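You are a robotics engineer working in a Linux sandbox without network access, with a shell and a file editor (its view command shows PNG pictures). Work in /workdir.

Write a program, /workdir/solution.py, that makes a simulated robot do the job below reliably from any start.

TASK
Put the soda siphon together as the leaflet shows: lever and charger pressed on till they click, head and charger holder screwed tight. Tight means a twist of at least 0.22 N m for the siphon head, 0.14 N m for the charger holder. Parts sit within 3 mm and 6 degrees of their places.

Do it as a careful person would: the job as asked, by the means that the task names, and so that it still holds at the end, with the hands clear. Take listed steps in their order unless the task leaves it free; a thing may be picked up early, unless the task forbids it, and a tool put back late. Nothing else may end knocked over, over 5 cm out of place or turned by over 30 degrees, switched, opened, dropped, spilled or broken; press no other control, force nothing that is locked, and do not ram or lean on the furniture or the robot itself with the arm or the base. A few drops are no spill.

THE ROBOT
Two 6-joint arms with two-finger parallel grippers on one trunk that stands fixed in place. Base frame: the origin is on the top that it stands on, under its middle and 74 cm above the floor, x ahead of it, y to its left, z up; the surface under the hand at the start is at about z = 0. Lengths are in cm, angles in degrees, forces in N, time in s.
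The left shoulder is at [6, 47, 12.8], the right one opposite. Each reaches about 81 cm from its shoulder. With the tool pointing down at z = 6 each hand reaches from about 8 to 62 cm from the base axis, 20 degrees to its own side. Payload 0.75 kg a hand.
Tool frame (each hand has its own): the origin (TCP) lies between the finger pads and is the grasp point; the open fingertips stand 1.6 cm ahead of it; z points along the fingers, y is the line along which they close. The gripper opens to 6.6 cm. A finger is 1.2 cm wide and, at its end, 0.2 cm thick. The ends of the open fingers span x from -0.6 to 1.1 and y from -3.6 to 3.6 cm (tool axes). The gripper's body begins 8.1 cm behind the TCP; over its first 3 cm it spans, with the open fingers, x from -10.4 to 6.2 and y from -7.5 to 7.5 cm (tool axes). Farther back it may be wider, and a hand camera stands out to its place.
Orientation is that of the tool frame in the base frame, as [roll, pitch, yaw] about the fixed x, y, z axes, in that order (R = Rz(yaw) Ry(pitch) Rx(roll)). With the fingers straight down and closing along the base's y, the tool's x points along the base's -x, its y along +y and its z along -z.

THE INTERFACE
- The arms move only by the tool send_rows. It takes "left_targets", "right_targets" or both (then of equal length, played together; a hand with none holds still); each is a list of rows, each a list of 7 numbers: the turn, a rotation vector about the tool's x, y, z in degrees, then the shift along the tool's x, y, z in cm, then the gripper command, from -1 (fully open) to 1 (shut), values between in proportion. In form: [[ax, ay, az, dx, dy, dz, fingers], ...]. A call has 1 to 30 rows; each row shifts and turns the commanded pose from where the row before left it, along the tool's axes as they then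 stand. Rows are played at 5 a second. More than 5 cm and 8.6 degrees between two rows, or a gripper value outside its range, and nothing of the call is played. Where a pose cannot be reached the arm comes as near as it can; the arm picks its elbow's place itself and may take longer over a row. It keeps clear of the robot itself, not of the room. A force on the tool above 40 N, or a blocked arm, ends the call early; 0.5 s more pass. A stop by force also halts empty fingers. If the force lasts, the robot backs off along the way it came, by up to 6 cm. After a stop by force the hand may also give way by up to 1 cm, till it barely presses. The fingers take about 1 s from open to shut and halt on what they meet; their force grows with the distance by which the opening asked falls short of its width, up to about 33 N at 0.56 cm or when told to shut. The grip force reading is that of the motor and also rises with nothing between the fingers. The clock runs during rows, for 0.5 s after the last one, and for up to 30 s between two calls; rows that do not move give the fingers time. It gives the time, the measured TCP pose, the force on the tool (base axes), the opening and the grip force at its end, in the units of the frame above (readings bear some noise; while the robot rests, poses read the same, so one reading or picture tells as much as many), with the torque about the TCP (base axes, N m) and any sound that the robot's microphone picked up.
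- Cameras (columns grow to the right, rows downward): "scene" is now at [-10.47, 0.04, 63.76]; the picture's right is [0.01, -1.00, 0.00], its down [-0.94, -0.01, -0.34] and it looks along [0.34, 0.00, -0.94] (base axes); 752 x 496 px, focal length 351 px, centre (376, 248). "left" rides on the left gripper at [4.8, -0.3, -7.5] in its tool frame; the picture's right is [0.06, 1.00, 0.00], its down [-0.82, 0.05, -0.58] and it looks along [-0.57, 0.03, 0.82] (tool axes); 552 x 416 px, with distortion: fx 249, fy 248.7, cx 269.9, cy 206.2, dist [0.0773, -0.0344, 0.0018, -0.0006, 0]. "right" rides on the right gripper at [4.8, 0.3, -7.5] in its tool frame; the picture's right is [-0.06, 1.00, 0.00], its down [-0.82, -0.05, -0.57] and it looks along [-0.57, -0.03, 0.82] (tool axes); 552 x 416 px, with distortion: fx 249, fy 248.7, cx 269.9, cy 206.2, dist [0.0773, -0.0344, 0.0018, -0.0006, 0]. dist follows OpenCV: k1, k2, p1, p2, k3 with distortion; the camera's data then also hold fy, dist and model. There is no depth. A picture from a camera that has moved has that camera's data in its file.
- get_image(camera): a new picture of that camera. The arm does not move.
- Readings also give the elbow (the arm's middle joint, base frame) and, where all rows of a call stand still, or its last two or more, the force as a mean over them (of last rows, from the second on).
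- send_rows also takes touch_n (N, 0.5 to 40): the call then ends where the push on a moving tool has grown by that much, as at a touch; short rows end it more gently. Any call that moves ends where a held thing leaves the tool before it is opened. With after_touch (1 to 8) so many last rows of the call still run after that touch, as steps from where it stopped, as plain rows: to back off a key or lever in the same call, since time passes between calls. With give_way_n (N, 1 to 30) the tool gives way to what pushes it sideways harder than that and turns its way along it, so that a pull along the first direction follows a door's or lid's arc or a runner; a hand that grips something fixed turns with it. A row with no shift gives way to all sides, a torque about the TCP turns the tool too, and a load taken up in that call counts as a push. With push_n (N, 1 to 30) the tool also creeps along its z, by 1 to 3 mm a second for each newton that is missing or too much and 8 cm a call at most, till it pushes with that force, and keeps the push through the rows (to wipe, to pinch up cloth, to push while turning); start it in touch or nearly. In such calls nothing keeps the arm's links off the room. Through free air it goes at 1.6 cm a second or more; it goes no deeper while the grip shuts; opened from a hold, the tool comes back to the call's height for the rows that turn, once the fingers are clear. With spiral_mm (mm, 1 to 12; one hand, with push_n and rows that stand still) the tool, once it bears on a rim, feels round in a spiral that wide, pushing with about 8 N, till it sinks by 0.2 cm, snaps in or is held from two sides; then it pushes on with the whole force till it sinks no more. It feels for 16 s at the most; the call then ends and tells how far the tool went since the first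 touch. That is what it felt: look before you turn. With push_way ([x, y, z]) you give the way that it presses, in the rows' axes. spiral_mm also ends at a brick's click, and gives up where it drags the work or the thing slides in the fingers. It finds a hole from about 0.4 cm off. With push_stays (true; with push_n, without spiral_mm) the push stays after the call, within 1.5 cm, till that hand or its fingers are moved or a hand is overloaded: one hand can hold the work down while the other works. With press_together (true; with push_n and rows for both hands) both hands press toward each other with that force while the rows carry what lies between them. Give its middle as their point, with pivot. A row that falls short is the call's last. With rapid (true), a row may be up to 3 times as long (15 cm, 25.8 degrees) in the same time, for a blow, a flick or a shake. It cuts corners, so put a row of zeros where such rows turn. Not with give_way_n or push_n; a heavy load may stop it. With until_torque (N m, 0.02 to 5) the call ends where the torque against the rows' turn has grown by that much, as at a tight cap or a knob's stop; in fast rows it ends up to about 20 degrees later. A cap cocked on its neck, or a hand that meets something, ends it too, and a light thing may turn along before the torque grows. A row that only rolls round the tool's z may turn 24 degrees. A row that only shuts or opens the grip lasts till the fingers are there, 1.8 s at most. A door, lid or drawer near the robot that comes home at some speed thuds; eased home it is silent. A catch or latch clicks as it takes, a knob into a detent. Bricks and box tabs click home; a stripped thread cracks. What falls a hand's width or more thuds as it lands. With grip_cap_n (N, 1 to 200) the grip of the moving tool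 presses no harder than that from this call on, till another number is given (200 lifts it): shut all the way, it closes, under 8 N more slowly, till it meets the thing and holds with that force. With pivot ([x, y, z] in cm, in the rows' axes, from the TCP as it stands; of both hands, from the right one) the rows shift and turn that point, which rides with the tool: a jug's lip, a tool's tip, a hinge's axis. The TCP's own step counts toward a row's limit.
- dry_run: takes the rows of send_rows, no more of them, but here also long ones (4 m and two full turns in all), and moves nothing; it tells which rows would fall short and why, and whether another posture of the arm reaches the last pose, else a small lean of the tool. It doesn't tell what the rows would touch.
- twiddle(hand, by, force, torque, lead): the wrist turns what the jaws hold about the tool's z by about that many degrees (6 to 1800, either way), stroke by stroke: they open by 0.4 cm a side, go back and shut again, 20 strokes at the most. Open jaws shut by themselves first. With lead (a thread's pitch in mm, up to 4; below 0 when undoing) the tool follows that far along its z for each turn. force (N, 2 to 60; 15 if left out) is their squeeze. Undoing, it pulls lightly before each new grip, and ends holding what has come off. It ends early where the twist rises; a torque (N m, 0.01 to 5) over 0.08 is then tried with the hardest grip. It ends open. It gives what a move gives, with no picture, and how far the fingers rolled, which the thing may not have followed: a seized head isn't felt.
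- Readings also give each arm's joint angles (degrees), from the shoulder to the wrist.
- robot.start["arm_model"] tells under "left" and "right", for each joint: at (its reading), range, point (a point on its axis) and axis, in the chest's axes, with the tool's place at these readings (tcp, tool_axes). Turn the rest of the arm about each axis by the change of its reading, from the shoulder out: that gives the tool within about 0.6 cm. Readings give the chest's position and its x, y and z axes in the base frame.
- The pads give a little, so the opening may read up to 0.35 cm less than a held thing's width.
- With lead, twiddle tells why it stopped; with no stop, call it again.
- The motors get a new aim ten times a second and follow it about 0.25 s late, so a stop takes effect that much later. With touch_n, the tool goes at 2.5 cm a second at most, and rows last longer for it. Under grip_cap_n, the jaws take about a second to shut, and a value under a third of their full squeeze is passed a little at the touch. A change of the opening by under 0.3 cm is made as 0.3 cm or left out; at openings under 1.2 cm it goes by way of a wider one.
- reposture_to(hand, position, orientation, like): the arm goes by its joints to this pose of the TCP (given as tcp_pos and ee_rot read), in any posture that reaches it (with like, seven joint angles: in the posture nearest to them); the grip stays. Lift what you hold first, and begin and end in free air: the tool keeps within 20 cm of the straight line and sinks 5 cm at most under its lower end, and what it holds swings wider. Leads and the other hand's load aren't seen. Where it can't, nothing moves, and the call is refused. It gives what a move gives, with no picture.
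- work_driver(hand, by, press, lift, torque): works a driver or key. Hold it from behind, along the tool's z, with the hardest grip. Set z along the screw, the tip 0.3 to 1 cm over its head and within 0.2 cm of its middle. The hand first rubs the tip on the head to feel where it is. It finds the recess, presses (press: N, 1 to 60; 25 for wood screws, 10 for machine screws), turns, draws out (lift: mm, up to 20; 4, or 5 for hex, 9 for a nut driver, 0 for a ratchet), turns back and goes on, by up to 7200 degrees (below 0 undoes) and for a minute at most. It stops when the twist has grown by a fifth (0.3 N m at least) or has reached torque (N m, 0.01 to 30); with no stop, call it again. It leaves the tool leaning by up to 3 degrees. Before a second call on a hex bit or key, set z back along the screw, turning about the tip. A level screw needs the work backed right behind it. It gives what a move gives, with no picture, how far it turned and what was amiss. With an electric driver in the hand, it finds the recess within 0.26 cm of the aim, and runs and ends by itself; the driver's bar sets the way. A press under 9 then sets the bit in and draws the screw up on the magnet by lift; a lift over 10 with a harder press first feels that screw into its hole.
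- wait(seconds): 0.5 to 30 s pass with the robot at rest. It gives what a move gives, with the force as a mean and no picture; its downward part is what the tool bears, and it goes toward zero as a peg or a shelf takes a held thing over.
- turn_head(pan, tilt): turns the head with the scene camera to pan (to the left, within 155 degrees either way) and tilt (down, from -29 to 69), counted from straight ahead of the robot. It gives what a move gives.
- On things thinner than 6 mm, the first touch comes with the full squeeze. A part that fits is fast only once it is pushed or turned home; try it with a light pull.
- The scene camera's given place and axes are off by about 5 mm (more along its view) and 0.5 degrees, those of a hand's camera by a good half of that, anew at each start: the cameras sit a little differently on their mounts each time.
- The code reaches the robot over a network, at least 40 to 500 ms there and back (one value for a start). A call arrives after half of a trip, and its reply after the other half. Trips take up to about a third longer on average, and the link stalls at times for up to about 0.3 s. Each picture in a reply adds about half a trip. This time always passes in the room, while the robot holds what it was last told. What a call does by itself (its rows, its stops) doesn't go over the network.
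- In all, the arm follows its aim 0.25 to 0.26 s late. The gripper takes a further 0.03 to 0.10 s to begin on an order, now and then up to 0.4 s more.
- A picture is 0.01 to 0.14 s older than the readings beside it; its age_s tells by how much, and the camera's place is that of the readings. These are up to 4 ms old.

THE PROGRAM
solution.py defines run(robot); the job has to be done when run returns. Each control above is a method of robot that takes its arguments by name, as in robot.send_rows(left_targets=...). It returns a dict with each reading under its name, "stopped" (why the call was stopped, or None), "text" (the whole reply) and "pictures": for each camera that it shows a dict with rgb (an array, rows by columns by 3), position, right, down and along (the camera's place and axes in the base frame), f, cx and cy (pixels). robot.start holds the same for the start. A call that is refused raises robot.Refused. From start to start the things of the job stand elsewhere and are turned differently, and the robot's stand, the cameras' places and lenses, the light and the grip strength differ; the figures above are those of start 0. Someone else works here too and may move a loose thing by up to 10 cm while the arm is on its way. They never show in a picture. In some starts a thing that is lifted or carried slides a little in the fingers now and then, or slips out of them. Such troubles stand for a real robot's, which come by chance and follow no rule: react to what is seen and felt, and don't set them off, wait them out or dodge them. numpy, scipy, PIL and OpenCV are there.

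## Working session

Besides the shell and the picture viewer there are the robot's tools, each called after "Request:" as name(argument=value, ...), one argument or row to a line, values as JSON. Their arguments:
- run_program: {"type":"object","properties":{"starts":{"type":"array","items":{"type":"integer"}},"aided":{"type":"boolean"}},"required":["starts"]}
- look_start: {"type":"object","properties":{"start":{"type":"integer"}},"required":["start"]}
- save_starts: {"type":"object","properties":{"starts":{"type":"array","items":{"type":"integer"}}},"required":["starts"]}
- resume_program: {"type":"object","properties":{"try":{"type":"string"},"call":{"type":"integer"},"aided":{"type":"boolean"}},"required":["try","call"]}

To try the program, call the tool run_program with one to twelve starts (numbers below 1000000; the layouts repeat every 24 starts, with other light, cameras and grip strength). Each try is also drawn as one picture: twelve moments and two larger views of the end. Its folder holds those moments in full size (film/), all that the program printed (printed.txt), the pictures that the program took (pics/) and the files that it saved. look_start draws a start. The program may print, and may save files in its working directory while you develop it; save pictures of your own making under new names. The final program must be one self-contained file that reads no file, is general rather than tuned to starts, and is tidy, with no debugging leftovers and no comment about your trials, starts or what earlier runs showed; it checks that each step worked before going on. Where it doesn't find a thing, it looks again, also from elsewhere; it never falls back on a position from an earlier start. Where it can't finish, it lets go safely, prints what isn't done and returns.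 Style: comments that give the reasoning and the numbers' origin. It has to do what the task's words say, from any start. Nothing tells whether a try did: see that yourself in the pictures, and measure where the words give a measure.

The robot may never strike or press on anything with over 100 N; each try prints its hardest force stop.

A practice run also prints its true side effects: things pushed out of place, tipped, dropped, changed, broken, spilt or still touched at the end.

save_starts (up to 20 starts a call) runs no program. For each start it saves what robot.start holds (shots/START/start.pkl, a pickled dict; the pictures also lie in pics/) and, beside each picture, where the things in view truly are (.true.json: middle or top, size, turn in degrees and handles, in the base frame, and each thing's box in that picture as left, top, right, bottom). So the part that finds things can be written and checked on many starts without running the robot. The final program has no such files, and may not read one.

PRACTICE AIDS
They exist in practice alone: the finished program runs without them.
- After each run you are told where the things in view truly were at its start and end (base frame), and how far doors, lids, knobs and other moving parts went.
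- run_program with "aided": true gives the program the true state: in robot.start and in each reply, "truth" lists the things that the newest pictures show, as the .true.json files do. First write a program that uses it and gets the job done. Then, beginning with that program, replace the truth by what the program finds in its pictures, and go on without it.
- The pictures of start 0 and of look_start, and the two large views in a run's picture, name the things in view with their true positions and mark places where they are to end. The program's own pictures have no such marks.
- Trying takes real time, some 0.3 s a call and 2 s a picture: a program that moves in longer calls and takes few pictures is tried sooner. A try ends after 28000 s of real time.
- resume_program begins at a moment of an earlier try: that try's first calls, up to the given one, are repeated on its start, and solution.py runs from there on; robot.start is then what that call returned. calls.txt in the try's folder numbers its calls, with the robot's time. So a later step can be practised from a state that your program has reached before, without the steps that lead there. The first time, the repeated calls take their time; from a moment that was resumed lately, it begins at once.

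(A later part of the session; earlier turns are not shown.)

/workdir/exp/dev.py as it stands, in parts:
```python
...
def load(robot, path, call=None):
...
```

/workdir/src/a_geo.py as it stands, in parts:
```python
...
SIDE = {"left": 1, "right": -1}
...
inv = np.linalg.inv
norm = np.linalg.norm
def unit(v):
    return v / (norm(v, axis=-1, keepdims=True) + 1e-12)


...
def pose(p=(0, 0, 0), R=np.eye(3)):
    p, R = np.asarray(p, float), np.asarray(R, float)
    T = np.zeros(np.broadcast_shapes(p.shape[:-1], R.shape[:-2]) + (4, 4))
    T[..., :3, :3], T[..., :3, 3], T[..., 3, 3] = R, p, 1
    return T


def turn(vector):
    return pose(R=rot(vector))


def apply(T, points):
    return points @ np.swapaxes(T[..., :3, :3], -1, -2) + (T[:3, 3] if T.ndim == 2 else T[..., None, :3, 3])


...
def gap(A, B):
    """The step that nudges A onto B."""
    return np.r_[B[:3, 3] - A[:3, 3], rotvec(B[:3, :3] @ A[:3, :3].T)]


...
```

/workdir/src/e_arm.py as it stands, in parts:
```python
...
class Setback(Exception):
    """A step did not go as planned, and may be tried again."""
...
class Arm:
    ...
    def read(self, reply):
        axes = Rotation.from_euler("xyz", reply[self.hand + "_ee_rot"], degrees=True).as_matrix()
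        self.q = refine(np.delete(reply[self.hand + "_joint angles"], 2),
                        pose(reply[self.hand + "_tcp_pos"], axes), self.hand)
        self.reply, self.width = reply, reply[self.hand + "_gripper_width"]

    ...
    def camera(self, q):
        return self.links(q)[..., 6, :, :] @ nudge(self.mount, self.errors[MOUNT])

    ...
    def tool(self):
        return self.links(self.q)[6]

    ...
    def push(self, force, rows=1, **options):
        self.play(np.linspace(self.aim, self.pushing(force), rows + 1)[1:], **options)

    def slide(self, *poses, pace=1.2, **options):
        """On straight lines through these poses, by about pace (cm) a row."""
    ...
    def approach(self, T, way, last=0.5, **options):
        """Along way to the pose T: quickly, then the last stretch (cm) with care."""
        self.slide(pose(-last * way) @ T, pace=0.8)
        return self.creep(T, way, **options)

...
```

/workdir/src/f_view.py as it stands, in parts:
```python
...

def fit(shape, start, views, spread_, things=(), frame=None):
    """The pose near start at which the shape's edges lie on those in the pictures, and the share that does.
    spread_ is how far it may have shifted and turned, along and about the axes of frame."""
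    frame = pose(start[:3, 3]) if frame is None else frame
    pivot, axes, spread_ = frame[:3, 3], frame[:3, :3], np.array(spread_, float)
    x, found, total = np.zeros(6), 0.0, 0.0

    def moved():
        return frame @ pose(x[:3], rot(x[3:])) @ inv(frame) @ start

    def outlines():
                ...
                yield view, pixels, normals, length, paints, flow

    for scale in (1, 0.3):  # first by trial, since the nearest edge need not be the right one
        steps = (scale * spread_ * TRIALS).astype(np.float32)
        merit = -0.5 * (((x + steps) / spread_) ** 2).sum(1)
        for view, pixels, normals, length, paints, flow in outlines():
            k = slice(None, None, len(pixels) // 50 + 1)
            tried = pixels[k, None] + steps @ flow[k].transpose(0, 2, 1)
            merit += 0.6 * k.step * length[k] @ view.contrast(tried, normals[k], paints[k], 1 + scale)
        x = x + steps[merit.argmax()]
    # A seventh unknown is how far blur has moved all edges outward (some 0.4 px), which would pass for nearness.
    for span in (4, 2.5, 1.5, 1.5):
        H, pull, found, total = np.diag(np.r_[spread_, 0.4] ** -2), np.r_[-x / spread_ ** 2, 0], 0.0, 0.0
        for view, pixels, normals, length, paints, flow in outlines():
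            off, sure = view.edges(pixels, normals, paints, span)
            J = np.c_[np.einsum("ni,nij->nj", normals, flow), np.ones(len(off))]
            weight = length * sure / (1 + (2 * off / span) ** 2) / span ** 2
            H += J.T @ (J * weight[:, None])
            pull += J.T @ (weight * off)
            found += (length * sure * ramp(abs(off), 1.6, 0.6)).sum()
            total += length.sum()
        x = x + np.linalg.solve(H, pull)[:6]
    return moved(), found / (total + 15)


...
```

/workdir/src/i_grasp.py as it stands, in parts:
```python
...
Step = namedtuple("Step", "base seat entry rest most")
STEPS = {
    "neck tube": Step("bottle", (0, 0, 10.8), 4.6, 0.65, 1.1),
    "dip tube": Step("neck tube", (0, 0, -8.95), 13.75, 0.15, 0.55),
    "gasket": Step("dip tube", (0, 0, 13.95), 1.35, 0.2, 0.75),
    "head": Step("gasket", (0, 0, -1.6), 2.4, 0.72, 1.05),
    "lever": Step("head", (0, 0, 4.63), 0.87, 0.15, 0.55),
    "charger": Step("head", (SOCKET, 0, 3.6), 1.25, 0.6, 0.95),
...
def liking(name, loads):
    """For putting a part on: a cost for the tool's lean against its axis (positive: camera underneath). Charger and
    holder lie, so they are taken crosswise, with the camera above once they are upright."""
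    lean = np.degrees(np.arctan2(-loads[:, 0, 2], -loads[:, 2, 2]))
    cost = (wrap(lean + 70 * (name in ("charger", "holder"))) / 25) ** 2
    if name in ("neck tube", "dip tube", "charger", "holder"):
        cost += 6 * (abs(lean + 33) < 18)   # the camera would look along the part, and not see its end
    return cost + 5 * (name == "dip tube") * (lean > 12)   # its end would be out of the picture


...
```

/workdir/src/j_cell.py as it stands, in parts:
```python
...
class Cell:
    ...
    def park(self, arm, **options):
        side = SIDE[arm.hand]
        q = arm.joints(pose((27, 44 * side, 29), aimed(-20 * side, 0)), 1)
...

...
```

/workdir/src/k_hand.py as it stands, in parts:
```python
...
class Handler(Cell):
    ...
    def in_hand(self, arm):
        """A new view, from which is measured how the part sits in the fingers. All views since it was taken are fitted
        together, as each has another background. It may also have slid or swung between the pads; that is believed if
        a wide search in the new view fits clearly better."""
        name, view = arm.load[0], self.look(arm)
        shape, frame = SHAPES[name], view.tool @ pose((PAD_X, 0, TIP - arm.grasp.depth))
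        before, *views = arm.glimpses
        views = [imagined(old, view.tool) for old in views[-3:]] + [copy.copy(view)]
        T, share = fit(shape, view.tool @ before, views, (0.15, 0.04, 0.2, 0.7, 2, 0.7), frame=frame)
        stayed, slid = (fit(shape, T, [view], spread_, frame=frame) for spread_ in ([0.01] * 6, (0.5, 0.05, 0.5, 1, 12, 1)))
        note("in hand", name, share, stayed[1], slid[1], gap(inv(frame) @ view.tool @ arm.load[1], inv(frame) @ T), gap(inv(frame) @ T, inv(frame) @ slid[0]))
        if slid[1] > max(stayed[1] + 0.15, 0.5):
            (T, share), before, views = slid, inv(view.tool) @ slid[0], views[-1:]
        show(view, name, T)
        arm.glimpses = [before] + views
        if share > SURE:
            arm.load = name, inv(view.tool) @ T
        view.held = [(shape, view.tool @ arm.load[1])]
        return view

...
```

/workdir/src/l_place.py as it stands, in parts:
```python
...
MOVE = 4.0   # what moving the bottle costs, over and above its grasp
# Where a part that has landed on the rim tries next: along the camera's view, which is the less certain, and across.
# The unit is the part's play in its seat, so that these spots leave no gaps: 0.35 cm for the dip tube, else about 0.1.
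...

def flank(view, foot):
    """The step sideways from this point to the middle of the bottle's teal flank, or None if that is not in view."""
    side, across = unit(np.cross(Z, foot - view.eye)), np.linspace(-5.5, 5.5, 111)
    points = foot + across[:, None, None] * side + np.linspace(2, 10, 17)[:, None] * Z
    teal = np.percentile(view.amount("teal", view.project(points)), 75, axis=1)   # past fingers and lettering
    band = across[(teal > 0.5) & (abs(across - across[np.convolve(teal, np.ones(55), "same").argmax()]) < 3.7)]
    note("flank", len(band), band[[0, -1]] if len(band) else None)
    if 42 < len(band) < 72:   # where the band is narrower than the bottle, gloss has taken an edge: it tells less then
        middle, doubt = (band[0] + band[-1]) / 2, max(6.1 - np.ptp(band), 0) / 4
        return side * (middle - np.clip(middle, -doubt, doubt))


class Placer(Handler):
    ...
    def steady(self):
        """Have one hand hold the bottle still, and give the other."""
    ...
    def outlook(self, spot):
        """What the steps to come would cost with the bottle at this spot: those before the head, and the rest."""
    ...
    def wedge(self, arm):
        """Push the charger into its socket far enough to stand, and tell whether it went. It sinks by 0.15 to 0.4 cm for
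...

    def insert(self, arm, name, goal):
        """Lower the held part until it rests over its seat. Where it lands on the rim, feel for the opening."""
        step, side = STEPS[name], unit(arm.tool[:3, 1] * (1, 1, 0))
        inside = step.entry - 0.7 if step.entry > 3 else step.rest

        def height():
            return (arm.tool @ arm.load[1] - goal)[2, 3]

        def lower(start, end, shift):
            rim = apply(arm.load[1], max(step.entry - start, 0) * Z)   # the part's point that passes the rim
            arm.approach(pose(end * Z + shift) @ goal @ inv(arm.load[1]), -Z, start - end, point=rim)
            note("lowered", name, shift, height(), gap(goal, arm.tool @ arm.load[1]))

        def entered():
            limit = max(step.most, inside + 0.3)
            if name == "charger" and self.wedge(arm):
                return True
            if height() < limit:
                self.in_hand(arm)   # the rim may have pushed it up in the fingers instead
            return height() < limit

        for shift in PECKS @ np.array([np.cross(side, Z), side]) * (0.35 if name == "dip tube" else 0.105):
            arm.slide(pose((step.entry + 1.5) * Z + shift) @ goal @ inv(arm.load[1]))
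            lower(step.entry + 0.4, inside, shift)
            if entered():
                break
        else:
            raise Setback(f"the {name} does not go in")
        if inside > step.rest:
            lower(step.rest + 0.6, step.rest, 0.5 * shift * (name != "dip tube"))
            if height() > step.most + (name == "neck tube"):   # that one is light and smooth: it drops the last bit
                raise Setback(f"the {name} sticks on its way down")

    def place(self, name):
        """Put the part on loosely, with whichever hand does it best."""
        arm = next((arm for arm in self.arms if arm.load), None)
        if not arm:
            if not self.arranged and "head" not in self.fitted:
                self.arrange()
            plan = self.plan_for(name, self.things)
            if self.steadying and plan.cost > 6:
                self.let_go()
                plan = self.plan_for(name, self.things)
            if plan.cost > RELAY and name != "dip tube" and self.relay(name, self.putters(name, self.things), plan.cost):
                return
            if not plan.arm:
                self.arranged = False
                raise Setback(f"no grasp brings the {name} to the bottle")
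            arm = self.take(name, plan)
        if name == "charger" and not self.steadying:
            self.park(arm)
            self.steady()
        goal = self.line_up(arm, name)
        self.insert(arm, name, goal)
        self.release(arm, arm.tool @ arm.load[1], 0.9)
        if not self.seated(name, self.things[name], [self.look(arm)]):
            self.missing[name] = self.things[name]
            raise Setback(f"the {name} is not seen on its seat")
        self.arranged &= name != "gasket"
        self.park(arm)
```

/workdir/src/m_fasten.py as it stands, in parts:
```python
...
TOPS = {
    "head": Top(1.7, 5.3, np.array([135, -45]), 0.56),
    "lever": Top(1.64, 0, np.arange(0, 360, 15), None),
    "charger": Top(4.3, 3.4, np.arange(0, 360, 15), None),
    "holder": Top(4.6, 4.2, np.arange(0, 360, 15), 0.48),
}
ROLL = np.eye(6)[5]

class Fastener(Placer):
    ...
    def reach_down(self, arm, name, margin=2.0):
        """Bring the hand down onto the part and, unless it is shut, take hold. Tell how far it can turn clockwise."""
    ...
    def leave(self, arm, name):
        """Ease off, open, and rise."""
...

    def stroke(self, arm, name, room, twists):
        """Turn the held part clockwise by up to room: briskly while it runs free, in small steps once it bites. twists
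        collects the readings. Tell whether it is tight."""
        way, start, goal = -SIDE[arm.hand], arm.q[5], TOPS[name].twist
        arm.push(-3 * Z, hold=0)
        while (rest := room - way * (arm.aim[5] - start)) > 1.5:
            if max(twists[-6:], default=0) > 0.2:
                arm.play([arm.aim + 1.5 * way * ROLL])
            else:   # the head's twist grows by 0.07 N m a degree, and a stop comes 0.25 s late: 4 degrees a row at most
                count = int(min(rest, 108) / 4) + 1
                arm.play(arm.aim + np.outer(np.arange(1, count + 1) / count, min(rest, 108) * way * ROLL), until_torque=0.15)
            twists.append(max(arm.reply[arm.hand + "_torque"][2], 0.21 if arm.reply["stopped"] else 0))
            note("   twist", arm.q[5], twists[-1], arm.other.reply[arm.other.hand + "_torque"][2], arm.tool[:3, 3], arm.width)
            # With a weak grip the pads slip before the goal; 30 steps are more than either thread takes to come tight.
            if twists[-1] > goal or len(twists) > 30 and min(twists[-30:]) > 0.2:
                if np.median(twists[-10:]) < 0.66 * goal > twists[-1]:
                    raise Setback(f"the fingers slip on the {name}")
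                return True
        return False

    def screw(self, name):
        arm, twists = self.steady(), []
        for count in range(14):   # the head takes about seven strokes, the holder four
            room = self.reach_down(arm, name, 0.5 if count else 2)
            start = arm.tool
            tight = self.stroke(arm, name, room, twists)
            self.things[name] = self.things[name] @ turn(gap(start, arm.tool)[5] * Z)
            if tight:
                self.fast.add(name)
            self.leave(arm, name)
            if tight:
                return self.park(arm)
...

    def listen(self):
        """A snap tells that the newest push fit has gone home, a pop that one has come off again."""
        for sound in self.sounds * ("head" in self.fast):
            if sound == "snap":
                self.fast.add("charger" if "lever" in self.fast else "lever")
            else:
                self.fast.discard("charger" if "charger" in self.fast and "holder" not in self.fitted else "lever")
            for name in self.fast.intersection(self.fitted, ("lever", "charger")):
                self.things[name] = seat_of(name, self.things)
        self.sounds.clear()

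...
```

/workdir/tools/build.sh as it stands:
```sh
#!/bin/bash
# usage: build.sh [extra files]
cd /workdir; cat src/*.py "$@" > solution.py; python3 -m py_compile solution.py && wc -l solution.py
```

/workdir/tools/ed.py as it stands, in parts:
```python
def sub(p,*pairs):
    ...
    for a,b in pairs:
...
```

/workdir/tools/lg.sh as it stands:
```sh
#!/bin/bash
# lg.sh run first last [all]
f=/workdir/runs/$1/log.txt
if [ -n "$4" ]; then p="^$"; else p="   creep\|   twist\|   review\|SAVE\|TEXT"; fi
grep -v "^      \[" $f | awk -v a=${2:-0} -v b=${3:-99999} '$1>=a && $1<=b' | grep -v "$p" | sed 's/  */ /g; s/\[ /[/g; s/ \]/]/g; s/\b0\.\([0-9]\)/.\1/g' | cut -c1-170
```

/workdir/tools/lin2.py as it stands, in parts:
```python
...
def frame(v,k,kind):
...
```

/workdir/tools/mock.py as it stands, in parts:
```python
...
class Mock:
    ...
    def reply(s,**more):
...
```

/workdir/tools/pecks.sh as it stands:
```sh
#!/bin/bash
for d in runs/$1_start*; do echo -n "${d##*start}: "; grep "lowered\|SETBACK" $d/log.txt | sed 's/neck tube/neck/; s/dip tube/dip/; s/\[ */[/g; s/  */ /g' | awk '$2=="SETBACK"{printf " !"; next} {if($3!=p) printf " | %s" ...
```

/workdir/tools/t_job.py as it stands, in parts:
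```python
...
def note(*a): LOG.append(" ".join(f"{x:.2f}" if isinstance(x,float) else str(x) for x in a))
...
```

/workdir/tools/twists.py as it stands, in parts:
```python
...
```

```bash
cd /workdir; for f in $(grep -l "held thing left" runs/*/log.txt); do echo "== $f"; grep -v "creep\|review\|twist\|TEXT.*so far" $f | grep -B3 -A14 "SETBACK.*held thing left" | sed 's/  */ /g' | cut -c1-150; done; grep "SETBACK" runs/039_start30/log.txt runs/039_start60/log.txt
```

```text
== runs/037_start24/log.txt
312 held 5.38 32.80
312 SETBACK the fingers are not round the bottle
313 TEXT ['stopped in row 4 (right hand): the held thing left the tool; the commanded pose is now the measured one'] []
313 SETBACK the right arm was stopped: stopped in row 4 (right hand): the held thing left the tool; the commanded pose is now the measured one
319 SAVE 7_4
319 STEP screw head 660.90
319 steady 4.97 right [ 66.34 46.1 79.6 83.01 80.16 -122.69]
322 flank 56 [-2.2 3.3]
324 flank 56 [-2.8 2.7]
329 held 6.04 32.80
329 reach down head left 0.34 145.00 [ 93.7 -1.7 93.43 0.79 88.01 119.47]
331 sighted head 0.23 [-0.63 0.22 -0.03 0. -0. 7.43]
331 SETBACK the bottle is not where it was
345 sighted head 0.42 [0.02 0.9 0.21 0. 0. 4.18]
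345 SAVE 7_5
345 STEP screw head 722.10
345 reach down head left 0.34 110.00 [95.71 -2.1 93.5 0.79 88.33 95.66]
347 sighted head 0.38 [-0.02 0.04 -0.04 0. -0. 0.62]
== runs/039_start61/log.txt
600 short 0.01 [14.08 6.09 24.26] [11.12 4.35 14.16]
601 grip holder 2.53 26.50
658 TEXT ['stopped in row 5 (left hand): the held thing left the tool; the commanded pose is now the measured one'] []
658 SETBACK the left arm was stopped: stopped in row 5 (left hand): the held thing left the tool; the commanded pose is now the measured one
663 SAVE 1_1
663 STEP screw holder 1472.80
663 reach down holder left 2.39 335.00 [ 78.04 13.5 61.45 3.17 102.69 168.77]
665 sighted head 0.31 [-0.41 -0.93 0.03 0. 0. 12.82]
665 SETBACK the left arm cannot reach along that line
670 SAVE 1_2
670 STEP screw holder 1490.50
670 reach down holder left 2.33 335.00 [ 79.31 13.87 60.92 3.16 102.85 167.86]
672 sighted head 0.41 [-0. 0.05 0.04 0. 0. -1.2 ]
678 short -0.04 [13.26 5.75 24.2 ] [10.71 3.47 14.23]
679 grip holder 2.53 27.30
681 TEXT ['stopped in row 3 (left hand): the torque grew by the amount asked; the commanded pose is now the measured one'] []
692 TEXT ['stopped in row 7 (left hand): the held thing left the tool; the commanded pose is now the measured one'] []
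692 SETBACK the left arm was stopped: stopped in row 7 (left hand): the held thing left the tool; the commanded pose is now the measured one
697 SAVE 1_3
697 STEP screw holder 1538.40
697 reach down holder left 2.17 335.00 [ 79.24 13.9 60.89 3.17 102.86 166.59]
699 sighted head 0.06 [-0.23 0.05 0.01 -0. -0. -1.28]
699 SETBACK the bottle is not where it was
713 retrace 0.14 [-0.51 0.08 -0.05]
713 retrace 0.05 [23.61 5.13 -0.12]
717 STALL [ 56.82 -6.43 143.39 35.19 -1.97 -89.31]
767 retrace 0.11 [ 6.11 -11.66 0.06]
767 SETBACK the bottle is nowhere to be seen
777 retrace 0.09 [ 2.4 -8.08 -0.06]
777 retrace 0.05 [23.69 5.13 -0.12]
826 retrace 0.11 [ 6.19 -11.21 0.08]
826 SETBACK the bottle is nowhere to be seen
runs/039_start30/log.txt:135 SETBACK the gasket is not where it was
runs/039_start60/log.txt:420 SETBACK the charger is not where it was
```

```bash
cd /workdir; export OMP_NUM_THREADS=1 OPENBLAS_NUM_THREADS=1; python3 - <<'EOF'
import sys;sys.path.insert(0,'tools')
from ed import sub
sub('src/f_view.py',('''def fit(shape, start, views, spread_, things=(), frame=None):''','''def fit(shape, start, views, spread_, things=(), frame=None, trust=1.0):'''),
('''    spread_ is how far it may have shifted and turned, along and about the axes of frame."""''','''    spread_ is how far it may have shifted and turned, along and about the axes of frame; trust weighs each view."""'''),
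('''merit += 0.6 * k.step * length[k]''','''merit += 0.6 * trust * k.step * length[k]'''),
('''            weight = length * sure / (1''','''            weight = trust * length * sure / (1'''))
sub('src/k_hand.py',('''        together, as each has another background. It may also have slid or swung between the pads; that is believed if
        a wide search in the new view fits clearly better."""''','''        together, as each has another background, but count as one, as all have the same outlook. It may also have slid
        or swung between the pads; that is believed if a wide search in the new view fits clearly better."""'''),
('''views, (0.15, 0.04, 0.2, 0.7, 2, 0.7), frame=frame)''','''views, (0.15, 0.07, 0.12, 0.7, 1.3, 0.7), (), frame, 1 / len(views))'''))
sub('src/i_grasp.py',('''        cost += 6 * (abs(lean + 33) < 18)   # the camera would look along the part, and not see its end
    return cost + 5 * (name == "dip tube") * (lean > 12)   # its end would be out of the picture
''','''        cost += 6 * (abs(lean + 33) < 18)   # the camera would look along the part, and not see its end
    return cost + 6 * (name == "dip tube") * (abs(lean - 3) > 9)   # its end would be behind its flange or out of the picture
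'''),('''Step("head", (0, 0, 4.63), 0.87, 0.15, 0.55)''','''Step("head", (0, 0, 4.63), 0.87, 0.15, 0.5)'''))
s=open('src/l_place.py').read()
a=s.index('# Where a part that has landed');b=s.index('def flank')
s=s[:a]+'''

def likeliest(misses):
    """Where the opening most likely is, given where a part has landed on the rim instead. All is along the camera's
    view, which is the less certain, and across it; the unit is the part's play in its seat."""
    spots = np.mgrid[-5:5.1:0.25, -3:3.1:0.25].reshape(2, -1).T
    odds = np.exp(-((spots / (2, 1.3)) ** 2).sum(1))
    for miss in misses:
        odds *= 1 - 0.85 * np.exp(-(norm(spots - miss, axis=1) / 1.2) ** 4)
    return spots[odds.argmax()]


'''+s[b:]
a=s.index('    def insert(');b=s.index('    def place(')
s=s[:a]+'''    def insert(self, arm, name, goal):
        """Lower the held part until it rests over its seat. Where it lands on the rim, feel for the opening."""
        step, side, misses = STEPS[name], unit(arm.tool[:3, 1] * (1, 1, 0)), []
        axes, play = np.array([np.cross(side, Z), side]), 0.25 if name == "dip tube" else 0.08
        inside = step.entry - 1.2 if step.entry > 3 else step.rest

        def offset():
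            return (arm.tool @ arm.load[1] - goal)[:3, 3]

        def lower(start, end, shift):
            rim = apply(arm.load[1], max(step.entry - start, 0) * Z)   # the part's point that passes the rim
            arm.approach(pose(end * Z + shift) @ goal @ inv(arm.load[1]), -Z, start - end, point=rim)
            note("lowered", name, axes @ shift, offset()[2], axes @ offset(), gap(goal, arm.tool @ arm.load[1])[3:])

        def peck(shift):
            arm.slide(pose((step.entry + 1.5) * Z + shift) @ goal @ inv(arm.load[1]))
            lower(step.entry + 0.5, inside, shift)

        def entered():
            limit = max(step.most, inside + 0.3)
            if name == "charger" and self.wedge(arm):
                return True
            if offset()[2] < limit:
                self.in_hand(arm)   # the rim may have pushed it up in the fingers instead
            return offset()[2] < limit

        if name == "lever":
            # It goes on by only 0.7 cm, and a picture tells little along the line of sight. Set on the stem's top, well
            # off the middle, it shows how far out that is.
            peck(0.35 * side)
            sight = goal[:3, 3] - arm.camera(arm.q)[:3, 3]
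            goal = pose(sight / sight[2] * np.clip(offset()[2] - step.entry, -0.4, 0.4)) @ goal
        for _ in range(16):
            shift = play * likeliest(misses) @ axes
            peck(shift)
            if entered():
                break
            misses.append(axes @ offset() / play)
        else:
            raise Setback(f"the {name} does not go in")
        if inside > step.rest:
            lower(step.rest + 0.6, step.rest, 0.5 * shift * (name != "dip tube"))
            if offset()[2] > step.most + (name == "neck tube"):   # that one is light and smooth: it drops the last bit
                raise Setback(f"the {name} sticks on its way down")

'''+s[b:]
open('src/l_place.py','w').write(s)
s=open('src/m_fasten.py').read()
a=s.index('    def stroke(');b=s.index('    def listen(')
s=s[:a]+'''    def stroke(self, arm, name, room, twists):
        """Turn the held part clockwise by up to room: briskly while it runs free, in small steps once it bites. twists
        collects the readings. Pads that slip roll off the part in the end, so a dozen steps under load end the stroke."""
        way, start, loaded = -SIDE[arm.hand], arm.q[5], 0
        arm.push(-3 * Z, hold=0)
        while (rest := room - way * (arm.aim[5] - start)) > 1.5 and loaded < 12 and twists[-1] < TOPS[name].twist:
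            if max(twists[-6:]) > BITE:
                arm.play([arm.aim + 1.5 * way * ROLL])
            else:   # the head's twist grows by 0.07 N m a degree, and a stop comes 0.25 s late: 4 degrees a row at most
                count = int(min(rest, 108) / 4) + 1
                arm.play(arm.aim + np.outer(np.arange(1, count + 1) / count, min(rest, 108) * way * ROLL), until_torque=0.15)
            twists.append(max(arm.reply[arm.hand + "_torque"][2], 1.01 * BITE if arm.reply["stopped"] else 0))
            loaded += twists[-1] > BITE
            note("   twist", arm.q[5], twists[-1], arm.other.reply[arm.other.hand + "_torque"][2], arm.tool[:3, 3], arm.width)

    def screw(self, name):
        arm, twists, goal = self.steady(), [0.0], TOPS[name].twist
        for count in range(14):   # the head takes about seven strokes, the holder four
            room = self.reach_down(arm, name, 0.5 if count else 2)
            start = arm.tool
            self.stroke(arm, name, room, twists)
            self.things[name] = self.things[name] @ turn(gap(start, arm.tool)[5] * Z)
            # A weak grip may slip short of the goal. Three quarters of it are still more than is asked.
            if twists[-1] >= goal or sum(np.greater(twists, BITE)) > 30 and sorted(twists)[-3] > 0.75 * goal:
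                self.fast.add(name)
            self.leave(arm, name)
            if name in self.fast:
                return self.park(arm)
        raise Setback(f"the {name} does not come tight")

'''+s[b:]
s=s.replace('''np.arange(0, 360, 15), 0.48),
}
''','''np.arange(0, 360, 15), 0.36),
}
BITE = 0.2   # N m; a thread that runs free reads up to 0.14
''')
open('src/m_fasten.py','w').write(s)
EOF
sed -i 's/for(i=4;i<=NF;i++) if (\$i ~ \/\\\]\$\/)/for(i=4;i<=NF;i++) if ($i ~ \/\\]$\/)/' tools/pecks.sh; grep -n "PECKS" -r src tools/*.py; time python3 tools/t_job.py 1 1 16 2>&1 | tail -12 | cut -c1-200
```

```text
16 OK   76s calls 455 pics 78 T 1177 MOVE[21.6,8.4,0. bot:r1 nec:l2 dip:l2 gas:l2 hea:r3 H:r2 lev:l2 H:r2 cha:l3 hol:r7 H:r2 
real	1m16.886s
user	1m10.806s
sys	0m5.738s
```

```bash
cd /workdir; tools/build.sh exp/dev.py; cp -r src bak/src_041
```

```text
2256 solution.py
```

Request:
run_program(
  starts=[16,17,42,19,20,45,22,23,59,61],
)

```text
start 16: the program ran to its end; ended at 1478 s after 640 calls; force stops 0; side effects: none; picture: runs/041_start16/film.png
truly, at the start (base frame, cm): soda siphon bottle middle [9.4, -15.3, 7.7], turned -77.0 degrees; neck tube middle [8.5, 26.3, 2.4], turned 29.0 degrees; dip tube middle [25.2, 22.6, 8.2], turned -91.0 degrees; gasket middle [15.3, 29.6, 0.4], turned 69.0 degrees; siphon head middle [8.5, -27.1, 2.8], turned -74.0 degrees; siphon lever middle [12.8, 9.2, 0.9], turned -89.0 degrees; soda charger middle [17.2, 19.8, 0.9], turned -172.0 degrees; charger holder middle [12.5, -1.8, 1.4], turned 67.0 degrees; leaflet middle [43.1, 6.3, 13.3], turned -89.0 degrees; drying block middle [25.2, 22.6, 1.5], turned -91.0 degrees; leaflet middle [65.1, 6.0, 13.3], turned 90.0 degrees
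truly, at the end (base frame, cm): soda siphon bottle middle [21.7, 8.4, 7.7], turned -97.0 degrees; siphon head middle [22.8, 10.4, 17.0], turned 117.0 degrees; siphon lever middle [19.7, 7.5, 19.7], turned 116.0 degrees; charger holder middle [20.2, 11.5, 21.6], turned -156.0 degrees; drying block middle [25.2, 22.6, 1.5], turned -91.0 degrees
The siphon is put together.

start 17: the program ran to its end; ended at 1492 s after 673 calls; force stops 0; side effects: none; picture: runs/041_start17/film.png
truly, at the start (base frame, cm): soda siphon bottle middle [19.8, -25.0, 7.7], turned 11.0 degrees; neck tube middle [24.1, 20.6, 2.4], turned 47.0 degrees; dip tube middle [14.2, 16.7, 8.2], turned -101.0 degrees; gasket middle [9.9, -10.2, 0.4], turned -170.0 degrees; siphon head middle [22.0, -5.1, 2.8], turned -59.0 degrees; siphon lever middle [-1.3, -14.2, 0.9], turned -31.0 degrees; soda charger middle [24.6, -15.5, 0.9], turned 100.0 degrees; charger holder middle [8.1, -19.4, 1.4], turned -121.0 degrees
truly, at the end (base frame, cm): soda siphon bottle middle [19.0, -24.7, 7.7], turned 5.0 degrees; siphon head middle [17.9, -22.8, 17.0], turned 176.0 degrees; siphon lever middle [18.9, -27.0, 19.7], turned 177.0 degrees; charger holder middle [15.6, -24.5, 21.5], turned -145.0 degrees; drying block middle [14.2, 16.7, 1.5], turned -101.0 degrees
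Setback: the neck tube is not where it was
The siphon is put together.

start 42: the program ran to its end; ended at 1744 s after 673 calls; force stops 0; side effects: none; picture: runs/041_start42/film.png
truly, at the start (base frame, cm): soda siphon bottle middle [14.8, 28.3, 7.7], turned -180.0 degrees; neck tube middle [12.2, 1.2, 2.4], turned -33.0 degrees; dip tube middle [0.7, 17.8, 8.2], turned -63.0 degrees; gasket middle [-5.0, -11.8, 0.4], turned -75.0 degrees; siphon head middle [1.0, -23.5, 2.8], turned 51.0 degrees; soda charger middle [9.9, -9.7, 0.9], turned 138.0 degrees; charger holder middle [-15.7, -16.7, 1.4], turned 158.0 degrees
truly, at the end (base frame, cm): soda siphon bottle middle [10.8, 5.2, 7.7], turned 167.0 degrees; siphon head middle [12.2, 3.4, 17.0], turned 4.0 degrees; siphon lever middle [10.6, 7.4, 19.7], turned 5.0 degrees; charger holder middle [14.2, 5.4, 21.5], turned -143.0 degrees; leaflet middle [27.5, -8.8, 13.3], turned -90.0 degrees
Setback: the charger is not where it was
The siphon is put together.

start 19: the program ran to its end; ended at 1781 s after 739 calls; force stops 0; side effects: none; picture: runs/041_start19/film.png
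truly, at the start (base frame, cm): soda siphon bottle middle [27.9, 30.8, 7.7], turned 21.0 degrees; neck tube middle [11.0, 0.0, 2.4], turned -161.0 degrees; dip tube middle [10.7, 26.4, 8.2], turned -91.0 degrees; gasket middle [-14.1, 19.9, 0.4], turned -38.0 degrees; siphon head middle [2.8, -29.0, 2.8], turned -82.0 degrees; siphon lever middle [6.8, -11.5, 0.9], turned -154.0 degrees; soda charger middle [9.7, 13.3, 0.9], turned -170.0 degrees; charger holder middle [-5.2, -10.4, 1.4], turned 122.0 degrees; drying block middle [10.7, 26.4, 1.5], turned -91.0 degrees
truly, at the end (base frame, cm): soda siphon bottle middle [-16.8, 14.5, 7.7], turned -69.0 degrees; siphon head middle [-14.7, 13.6, 17.0], turned 34.0 degrees; siphon lever middle [-18.0, 16.4, 19.7], turned 34.0 degrees; charger holder middle [-14.0, 16.4, 21.5], turned -57.0 degrees; drying block middle [10.7, 26.4, 1.5], turned -91.0 degrees
Setback: the neck tube is not where it was
The siphon is put together.

start 20: the program ran to its end; ended at 1402 s after 677 calls; force stops 0; side effects: none; picture: runs/041_start20/film.png
truly, at the start (base frame, cm): soda siphon bottle middle [6.3, -17.6, 7.7], turned 145.0 degrees; neck tube middle [-2.2, 16.7, 2.4], turned 37.0 degrees; dip tube middle [14.0, 17.0, 8.2], turned -78.0 degrees; gasket middle [-5.9, 22.8, 0.4], turned 66.0 degrees; siphon head middle [20.8, -3.8, 2.8], turned 139.0 degrees; siphon lever middle [-9.0, -9.0, 0.9], turned -171.0 degrees; soda charger middle [11.4, -3.0, 0.9], turned 130.0 degrees; charger holder middle [18.9, -25.6, 1.4], turned -95.0 degrees; leaflet middle [38.5, -8.1, 13.3], turned -89.0 degrees
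truly, at the end (base frame, cm): soda siphon bottle middle [24.1, 11.8, 7.7], turned 133.0 degrees; siphon head middle [26.3, 11.5, 17.0], turned 48.0 degrees; siphon lever middle [22.4, 13.3, 19.7], turned 48.0 degrees; charger holder middle [26.3, 14.4, 21.5], turned -77.0 degrees; drying block middle [14.0, 17.0, 1.5], turned -78.0 degrees; leaflet middle [38.5, -8.1, 13.3], turned -89.0 degrees
Setback: the gasket is not where it was
The siphon is put together.

start 45: the program ran to its end; ended at 1429 s after 701 calls; force stops 0; side effects: none; picture: runs/041_start45/film.png
truly, at the start (base frame, cm): soda siphon bottle middle [15.2, -6.6, 7.7], turned -155.0 degrees; neck tube middle [11.4, 18.2, 2.4], turned 126.0 degrees; dip tube middle [24.9, 22.5, 8.2], turned -82.0 degrees; gasket middle [-0.7, 33.9, 0.4], turned 48.0 degrees; siphon head middle [4.3, -23.7, 2.8], turned -143.0 degrees; siphon lever middle [25.6, -7.5, 0.9], turned -160.0 degrees; soda charger middle [10.4, 33.9, 0.9], turned -20.0 degrees; charger holder middle [10.5, 9.7, 1.4], turned 17.0 degrees; leaflet middle [42.5, 5.9, 13.3], turned -92.0 degrees; drying block middle [24.9, 22.5, 1.5], turned -82.0 degrees; leaflet middle [65.1, 6.0, 13.3], turned 90.0 degrees
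truly, at the end (base frame, cm): soda siphon bottle middle [19.2, 9.0, 7.7], turned -118.0 degrees; siphon head middle [21.1, 7.7, 17.0], turned 22.0 degrees; siphon lever middle [18.3, 11.1, 19.7], turned 22.0 degrees; charger holder middle [22.3, 10.3, 21.5], turned 27.0 degrees; drying block middle [24.9, 22.5, 1.5], turned -82.0 degrees
The siphon is put together.

start 22: the program ran to its end; ended at 1680 s after 685 calls; force stops 0; side effects: none; picture: runs/041_start22/film.png
truly, at the start (base frame, cm): soda siphon bottle middle [24.9, -10.7, 7.7], turned -111.0 degrees; neck tube middle [-0.5, 15.2, 2.4], turned 94.0 degrees; dip tube middle [16.5, 28.6, 8.2], turned -94.0 degrees; gasket middle [20.3, 44.5, 0.4], turned -95.0 degrees; siphon head middle [15.4, -27.7, 2.8], turned -174.0 degrees; siphon lever middle [10.3, 6.8, 0.9], turned -170.0 degrees; soda charger middle [16.7, 12.2, 0.9], turned 159.0 degrees; charger holder middle [14.7, -2.1, 1.4], turned -130.0 degrees; leaflet middle [41.3, 2.5, 13.3], turned -88.0 degrees; drying block middle [16.5, 28.6, 1.5], turned -94.0 degrees
truly, at the end (base frame, cm): soda siphon bottle middle [25.1, 14.9, 7.7], turned -124.0 degrees; siphon head middle [26.9, 13.4, 17.0], turned 18.0 degrees; siphon lever middle [24.4, 17.0, 19.7], turned 18.0 degrees; charger holder middle [28.3, 15.9, 21.5], turned -154.0 degrees; drying block middle [16.5, 28.6, 1.5], turned -94.0 degrees
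The siphon is put together.

start 23: the program ran to its end; ended at 1381 s after 637 calls; force stops 0; side effects: none; picture: runs/041_start23/film.png
truly, at the start (base frame, cm): soda siphon bottle middle [10.8, -30.3, 7.7], turned 10.0 degrees; neck tube middle [25.0, 26.8, 2.4], turned 49.0 degrees; dip tube middle [7.5, 16.5, 8.2], turned -108.0 degrees; gasket middle [21.3, 10.6, 0.4], turned -123.0 degrees; siphon head middle [20.2, -2.9, 2.8], turned 57.0 degrees; siphon lever middle [27.0, -27.8, 0.9], turned -160.0 degrees; soda charger middle [18.0, -20.1, 0.9], turned 111.0 degrees; charger holder middle [9.4, -7.6, 1.4], turned 140.0 degrees; leaflet middle [42.9, -4.0, 13.3], turned -88.0 degrees
truly, at the end (base frame, cm): soda siphon bottle middle [26.6, -12.6, 7.7], turned -3.0 degrees; siphon head middle [26.0, -14.8, 17.0], turned -49.0 degrees; siphon lever middle [28.3, -11.1, 19.7], turned -49.0 degrees; charger holder middle [28.9, -15.1, 21.6], turned 146.0 degrees; drying block middle [7.5, 16.5, 1.5], turned -108.0 degrees
The siphon is put together.

start 59: the program ran to its end; ended at 1630 s after 827 calls; force stops 1, the hardest at 46 N; side effects: none; picture: runs/041_start59/film.png
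truly, at the start (base frame, cm): soda siphon bottle middle [21.8, 2.5, 7.7], turned 109.0 degrees; neck tube middle [28.8, 29.8, 2.4], turned 21.0 degrees; dip tube middle [15.9, 17.7, 8.2], turned -89.0 degrees; gasket middle [26.7, 13.5, 0.4], turned -166.0 degrees; siphon head middle [21.5, -20.5, 2.8], turned -31.0 degrees; siphon lever middle [26.8, -9.2, 0.9], turned 83.0 degrees; soda charger middle [6.7, 23.2, 0.9], turned -178.0 degrees; charger holder middle [16.6, -9.1, 1.4], turned 178.0 degrees; leaflet middle [42.8, -2.2, 13.3], turned -87.0 degrees; drying block middle [15.9, 17.7, 1.5], turned -89.0 degrees; leaflet middle [65.1, -4.0, 13.3], turned 90.0 degrees
truly, at the end (base frame, cm): soda siphon bottle middle [3.8, 13.8, 7.7], turned 68.0 degrees; siphon head middle [1.9, 15.1, 17.0], turned -160.0 degrees; siphon lever middle [4.5, 11.7, 19.7], turned -160.0 degrees; charger holder middle [0.6, 12.6, 21.5], turned -57.0 degrees; drying block middle [15.9, 17.7, 1.5], turned -89.0 degrees
Setback: the left arm was stopped: stopped in row 4 (left hand): the force on the tool passed its limit at 46 N (the readings are from after the stop); the commanded pose is now the measured one
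Setback: the gasket is not where it was
The siphon is put together.

start 61: the program ran to its end; ended at 1413 s after 625 calls; force stops 0; side effects: none; picture: runs/041_start61/film.png
truly, at the start (base frame, cm): soda siphon bottle middle [12.0, 3.6, 7.7], turned -117.0 degrees; neck tube middle [3.6, 27.0, 2.4], turned 149.0 degrees; dip tube middle [20.7, 24.2, 8.2], turned -83.0 degrees; gasket middle [19.1, -7.1, 0.4], turned -10.0 degrees; siphon head middle [15.3, -21.8, 2.8], turned 134.0 degrees; siphon lever middle [4.9, -10.9, 0.9], turned -5.0 degrees; soda charger middle [9.0, -10.7, 0.9], turned -86.0 degrees; charger holder middle [3.5, -25.7, 1.4], turned -10.0 degrees; leaflet middle [42.7, -0.3, 13.3], turned -94.0 degrees; drying block middle [20.7, 24.2, 1.5], turned -83.0 degrees; leaflet middle [65.1, -4.0, 13.3], turned 90.0 degrees
truly, at the end (base frame, cm): soda siphon bottle middle [11.9, 3.8, 7.7], turned -121.0 degrees; siphon head middle [13.9, 2.7, 17.0], turned 29.0 degrees; siphon lever middle [10.8, 5.8, 19.7], turned 27.0 degrees; charger holder middle [14.8, 5.4, 21.5], turned -46.0 degrees; drying block middle [20.7, 24.2, 1.5], turned -83.0 degrees
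The siphon is put together.
```

```bash
cd /workdir; tools/pecks.sh 041; python3 tools/twists.py 041 | cut -c10-120; grep -c STALL runs/041*/log.txt | tr '\n' ' '; n=$(grep "SETBACK the left" runs/041_start59/log.txt | awk '{print $1}'); tools/lg.sh 041_start59 $((n-14)) $((n+6)) all | grep -v "TEXT\|review"
```

```text
16:  | nec 3.30 .71 | dip 12.61 .11 | gas .17 | hea .52 | lev .68 .86 .09 | cha .88 | hol 5.07 .74
17:  ! | nec 3.38 .68 | dip 12.52 .19 | gas .25 | hea .57 | lev .80 .83 .87 .84 .89 .18 | cha 1.22 | hol 5.02 .72
19:  ! | nec 3.39 .71 | dip 12.59 .16 | gas .21 | hea .74 | lev .73 .86 .85 .84 .85 .85 .85 .84 .19 | cha .93 | hol 4.89 .69
20:  | nec 3.26 .66 | dip 12.58 -0.04 ! | gas .20 | hea .69 | lev .90 .78 .10 | cha 1.01 | hol 5.01 .63
22:  | nec 3.41 .61 | dip 12.55 .17 | gas .22 | hea .99 | lev .80 .88 .87 .16 | cha 1.11 | hol 5.07 .74
23:  | nec 3.45 .64 | dip 12.54 .18 | gas .26 | hea .69 | lev .74 .14 | cha .79 | hol 5.07 .77
42:  | nec 3.42 .66 | dip 12.56 .15 | gas .59 .16 | hea .78 | lev .95 .78 .85 .84 .07 ! | cha .87 | hol 5.06 .74
45:  | nec 3.36 .68 | dip 12.56 .16 | gas .23 | hea .52 | lev .81 .82 .88 .08 | cha 1.13 | hol 4.98 .73
59:  | nec 4.03 4.20 3.38 4.05 4.01 4.03 3.98 3.98 3.59 4.39 3.78 3.59 3.43 4.15 3.36 ! | dip 12.61 .07 ! | gas .26 | hea .72 | lev .40 .80 .82 .14 | cha 1.10 | hol 5.05 .77
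61:  | nec 3.32 .67 | dip 12.54 .12 | gas .19 | hea 2.31 .74 | lev .97 .18 | cha .95 | hol 5.03 .77
16 head 32.70 (7) 20 0 35 10 7 9 8 10 8 20 10 7 37 65
16 hold 32.70 (4) 20 7 44
17 head 33.20 (7) 20 0 33 38 42 35 47 46 48 51 61
17 hold 33.20 (4) 20 13 24 29 30 24 30 30 45
19 head 33.00 (7) 20 11 36 45 47 58
19 hold 33.00 (4) 21 26 22 23 26 25 30 29 30 29 30 27 (1) 32 35 36
20 head 33.10 (6) 20 22 28 29 34 37 49 55 61
20 hold 33.10 (4) 20 8 23 29 30 26 27 28 32 37
22 head 32.80 (6) 20 11 32 41 40 44 52 60
22 hold 32.80 (4) 20 10 27 22 27 28 32 31 26 27 24 37
23 head 32.80 (6) 20 9 11 11 10 8 9 20 10 48 54 57
23 hold 32.80 (4) 20 7 23 29 29 26 26 32 28 29 32 28 30 (1) 23 34 37
42 head 32.90 (6) 20 3 37 49 60
42 hold 32.90 (4) 20 13 41
45 head 32.90 (6) 20 0 34 47 56
45 hold 32.90 (4) 20 8 28 39
59 head 33.10 (7) 20 9 43 45 44 57
59 hold 33.10 (7) 20 7 29 21 34 24 34 32 35 36
61 head 27.10 (7) 20 4 38 56
61 hold 27.10 (4) 24 22 22 20 30 26 32 25 31 27 32 30 38
runs/041_start16/log.txt:0 runs/041_start17/log.txt:0 runs/041_start19/log.txt:1 runs/041_start20/log.txt:0 runs/041_start22/log.txt:1 runs/041_start23/log.txt:1 runs/041_start42/log.txt:1 runs/041_start45/log.txt:0 runs/041_start59/log.txt:1 runs/041_start61/log.txt:0 211 creep [0. -.05 -1.19] .00 [.02 -.08 .12] -.21
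212 creep [-.03 .01 -.97] .00 [.2 -.16 .12] -.36
213 creep [-0. .03 -.76] .00 [.26 -.19 .21] 3.43
214 creep [.01 .06 -.75] .16 [.39 -.21 .3] 7.26
214 lowered neck tube [-.14 -.08] 4.15 [-.13 -.02] [-.39 .21 -.3]
217 creep [.04 -.03 -1.41] .00 [.22 -.17 .26] 1.02
218 creep [.03 -.06 -1.11] .00 [.12 -.13 .38] .98
219 creep [.05 .04 -.89] .00 [.2 -.19 .45] .63
220 creep [.04 .01 -.66] .00 [.2 -.12 .55] 1.11
221 creep [-.01 .04 -.47] .00 [.21 -.1 .57] .94
222 creep [-.02 -.01 -.14] .00 [.16 -.14 .65] .46
223 creep [-.02 -.06 .04] .00 [.08 -.14 .74] .01
223 lowered neck tube [.14 .08] 3.36 [.12 .02] [-.08 .14 -.74]
224 in hand neck tube .65 .58 .60 [.01 .02 -.01 -.21 .04 -.04] [-.26 .04 -0. -.41 -2.85 -.14]
225 SETBACK the left arm was stopped: stopped in row 4 (left hand): the force on the tool passed its limit at 46 N (the readings are from after the stop); the commanded p
```

```bash
cd /workdir; export OMP_NUM_THREADS=1 OPENBLAS_NUM_THREADS=1; tools/lg.sh 041_start59 56 250 | grep -v "TEXT" | cut -c1-125; sed -n '/grip neck/,/lowered/p' runs/041_start59/log.txt | grep "creep" | head -8 | cut -c1-80
```

```text
 58 sighted bottle .60 [.04 .05 .17 -0. 0. 0.]
 60 sighted bottle .50 [.02 .02 -.02 -0. 0. -0.]
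 60 sighted bottle .54 [-.02 -.01 -.01 -0. 0. 0.]
 68 grip bottle 2.97 32.40
 71 in hand bottle .49 .49 .51 [.02 .15 -0. -.29 -.13 .01] [-.02 .13 -0. -.48 -.09 .02]
 79 sighted bottle .63 [-.03 .29 .27 0. 0. -0.]
 81 take neck tube 2.35 left [34.23 -10.15 123.78 7.32 66.18 -82.89] [0. -0. -1.] (0, 0, 4.7)
 83 sighted neck tube .90 [.02 -.06 -.06 -0. 0. 0.]
 85 sighted neck tube .87 [.01 0. .02 -0. 0. 0.]
 85 sighted neck tube .90 [-0. -0. -.01 -0. 0. 0.]
 91 grip neck tube 2.58 9.70
 93 in hand neck tube .81 .81 .81 [-.15 .2 -.06 -1.22 -1.21 .01] [0. .01 -.01 -.09 -.07 .03]
 95 in hand neck tube .79 .74 .74 [-0. 0. .01 -.02 .05 0.] [0. .01 0. -.13 .01 .03]
 95 vantages [[2.5, 5.0, -2.5], [.0, -2.5, .0]] [291.98 292.69]
 97 in hand neck tube .80 .77 .77 [-0. 0. -0. -0. -.02 -0.] [-0. .01 -.01 -.1 -.13 .02]
 99 in hand neck tube .79 .73 .73 [0. -0. -0. -.01 -.03 -0.] [.01 .01 -.01 -.15 -.02 .03]
100 sighted bottle .64 [-.03 -.01 -.08 0. 0. -0.]
107 lowered neck tube [0. 0.] 4.03 [.02 .16] [-.39 -.26 -.07]
115 lowered neck tube [0. 0.] 4.20 [-.06 .1] [-1.36 -.08 -.11]
123 lowered neck tube [.02 0.] 3.38 [.02 -.11] [.06 -.12 .01]
124 in hand neck tube .60 .06 .63 [0. -0. 0. .05 .07 -0.] [-.91 -.17 -.76 1.81 -9.48 .35]
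132 lowered neck tube [.02 0.] 4.05 [.02 .07] [-.68 .05 -.61]
139 lowered neck tube [-.02 -.04] 4.01 [-.03 .05] [-.23 .02 -.52]
147 lowered neck tube [.06 -.04] 4.03 [.1 -.02] [-.8 .12 -.55]
154 lowered neck tube [-.04 -.06] 3.98 [-.08 .01] [-0. -.2 -.47]
162 lowered neck tube [-0. -.08] 3.98 [-0. -.08] [-.35 .23 -.48]
171 lowered neck tube [-.14 -.06] 3.59 [-.19 .01] [-.45 -.36 -.74]
172 in hand neck tube .44 .24 .61 [.03 -.06 -.03 .67 .23 .13] [.65 -.01 -.7 .19 3.84 .02]
178 lowered neck tube [-.14 -.06] 4.39 [-.09 .04] [-.27 -.35 -.2]
186 lowered neck tube [-.14 -.08] 3.78 [-.28 -.06] [.02 -.08 -.43]
196 lowered neck tube [-.14 -.08] 3.59 [-.26 .04] [-.85 -.05 -.69]
197 in hand neck tube .41 .14 .68 [-.06 -.14 .01 1.58 -.44 .19] [-.61 .03 -.64 -.13 -7.7 -.03]
206 lowered neck tube [-.14 -.08] 3.43 [-.15 .01] [-.37 -.06 -.71]
207 in hand neck tube .40 .11 .71 [.09 -0. -.01 .03 .89 .02] [.33 .03 -.81 -.31 2.8 -.09]
214 lowered neck tube [-.14 -.08] 4.15 [-.13 -.02] [-.39 .21 -.3]
223 lowered neck tube [.14 .08] 3.36 [.12 .02] [-.08 .14 -.74]
224 in hand neck tube .65 .58 .60 [.01 .02 -.01 -.21 .04 -.04] [-.26 .04 -0. -.41 -2.85 -.14]
225 SETBACK the left arm was stopped: stopped in row 4 (left hand): the force on the tool passed its limit at 46 N (the readi
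241 retrace .47 [-.11 -.01 -.19]
241 seated neck tube .82 [.04 -.01 -.17 -.7 -.33 -0.]
241 STEP place dip tube 450.30
241 take dip tube 1.59 left [72.15 -10.66 103.69 2.55 87.15 96.09] [-.08 -0. -1.] (0, 0, 14.7)
243 sighted dip tube .74 [.01 .04 -.02 0. 0. -0.]
245 sighted dip tube .73 [.03 .02 -.02 0. 0. 0.]
245 sighted dip tube .75 [-.02 -.01 .01 0. 0. -0.]
103    creep [ 0.03  0.   -1.45] 0.00 [ 0.02  0.23 -0.07] 0.08
104    creep [ 0.07 -0.05 -1.08] 0.00 [-0.06  0.23 -0.02] -0.05
105    creep [ 0.08  0.01 -1.01] 0.10 [ 0.01  0.22 -0.01] 0.82
106    creep [ 0.03  0.08 -0.77] 0.02 [0.21 0.29 0.02] 4.50
107    creep [ 0.02  0.16 -0.63] 0.05 [0.39 0.26 0.07] 7.56
```

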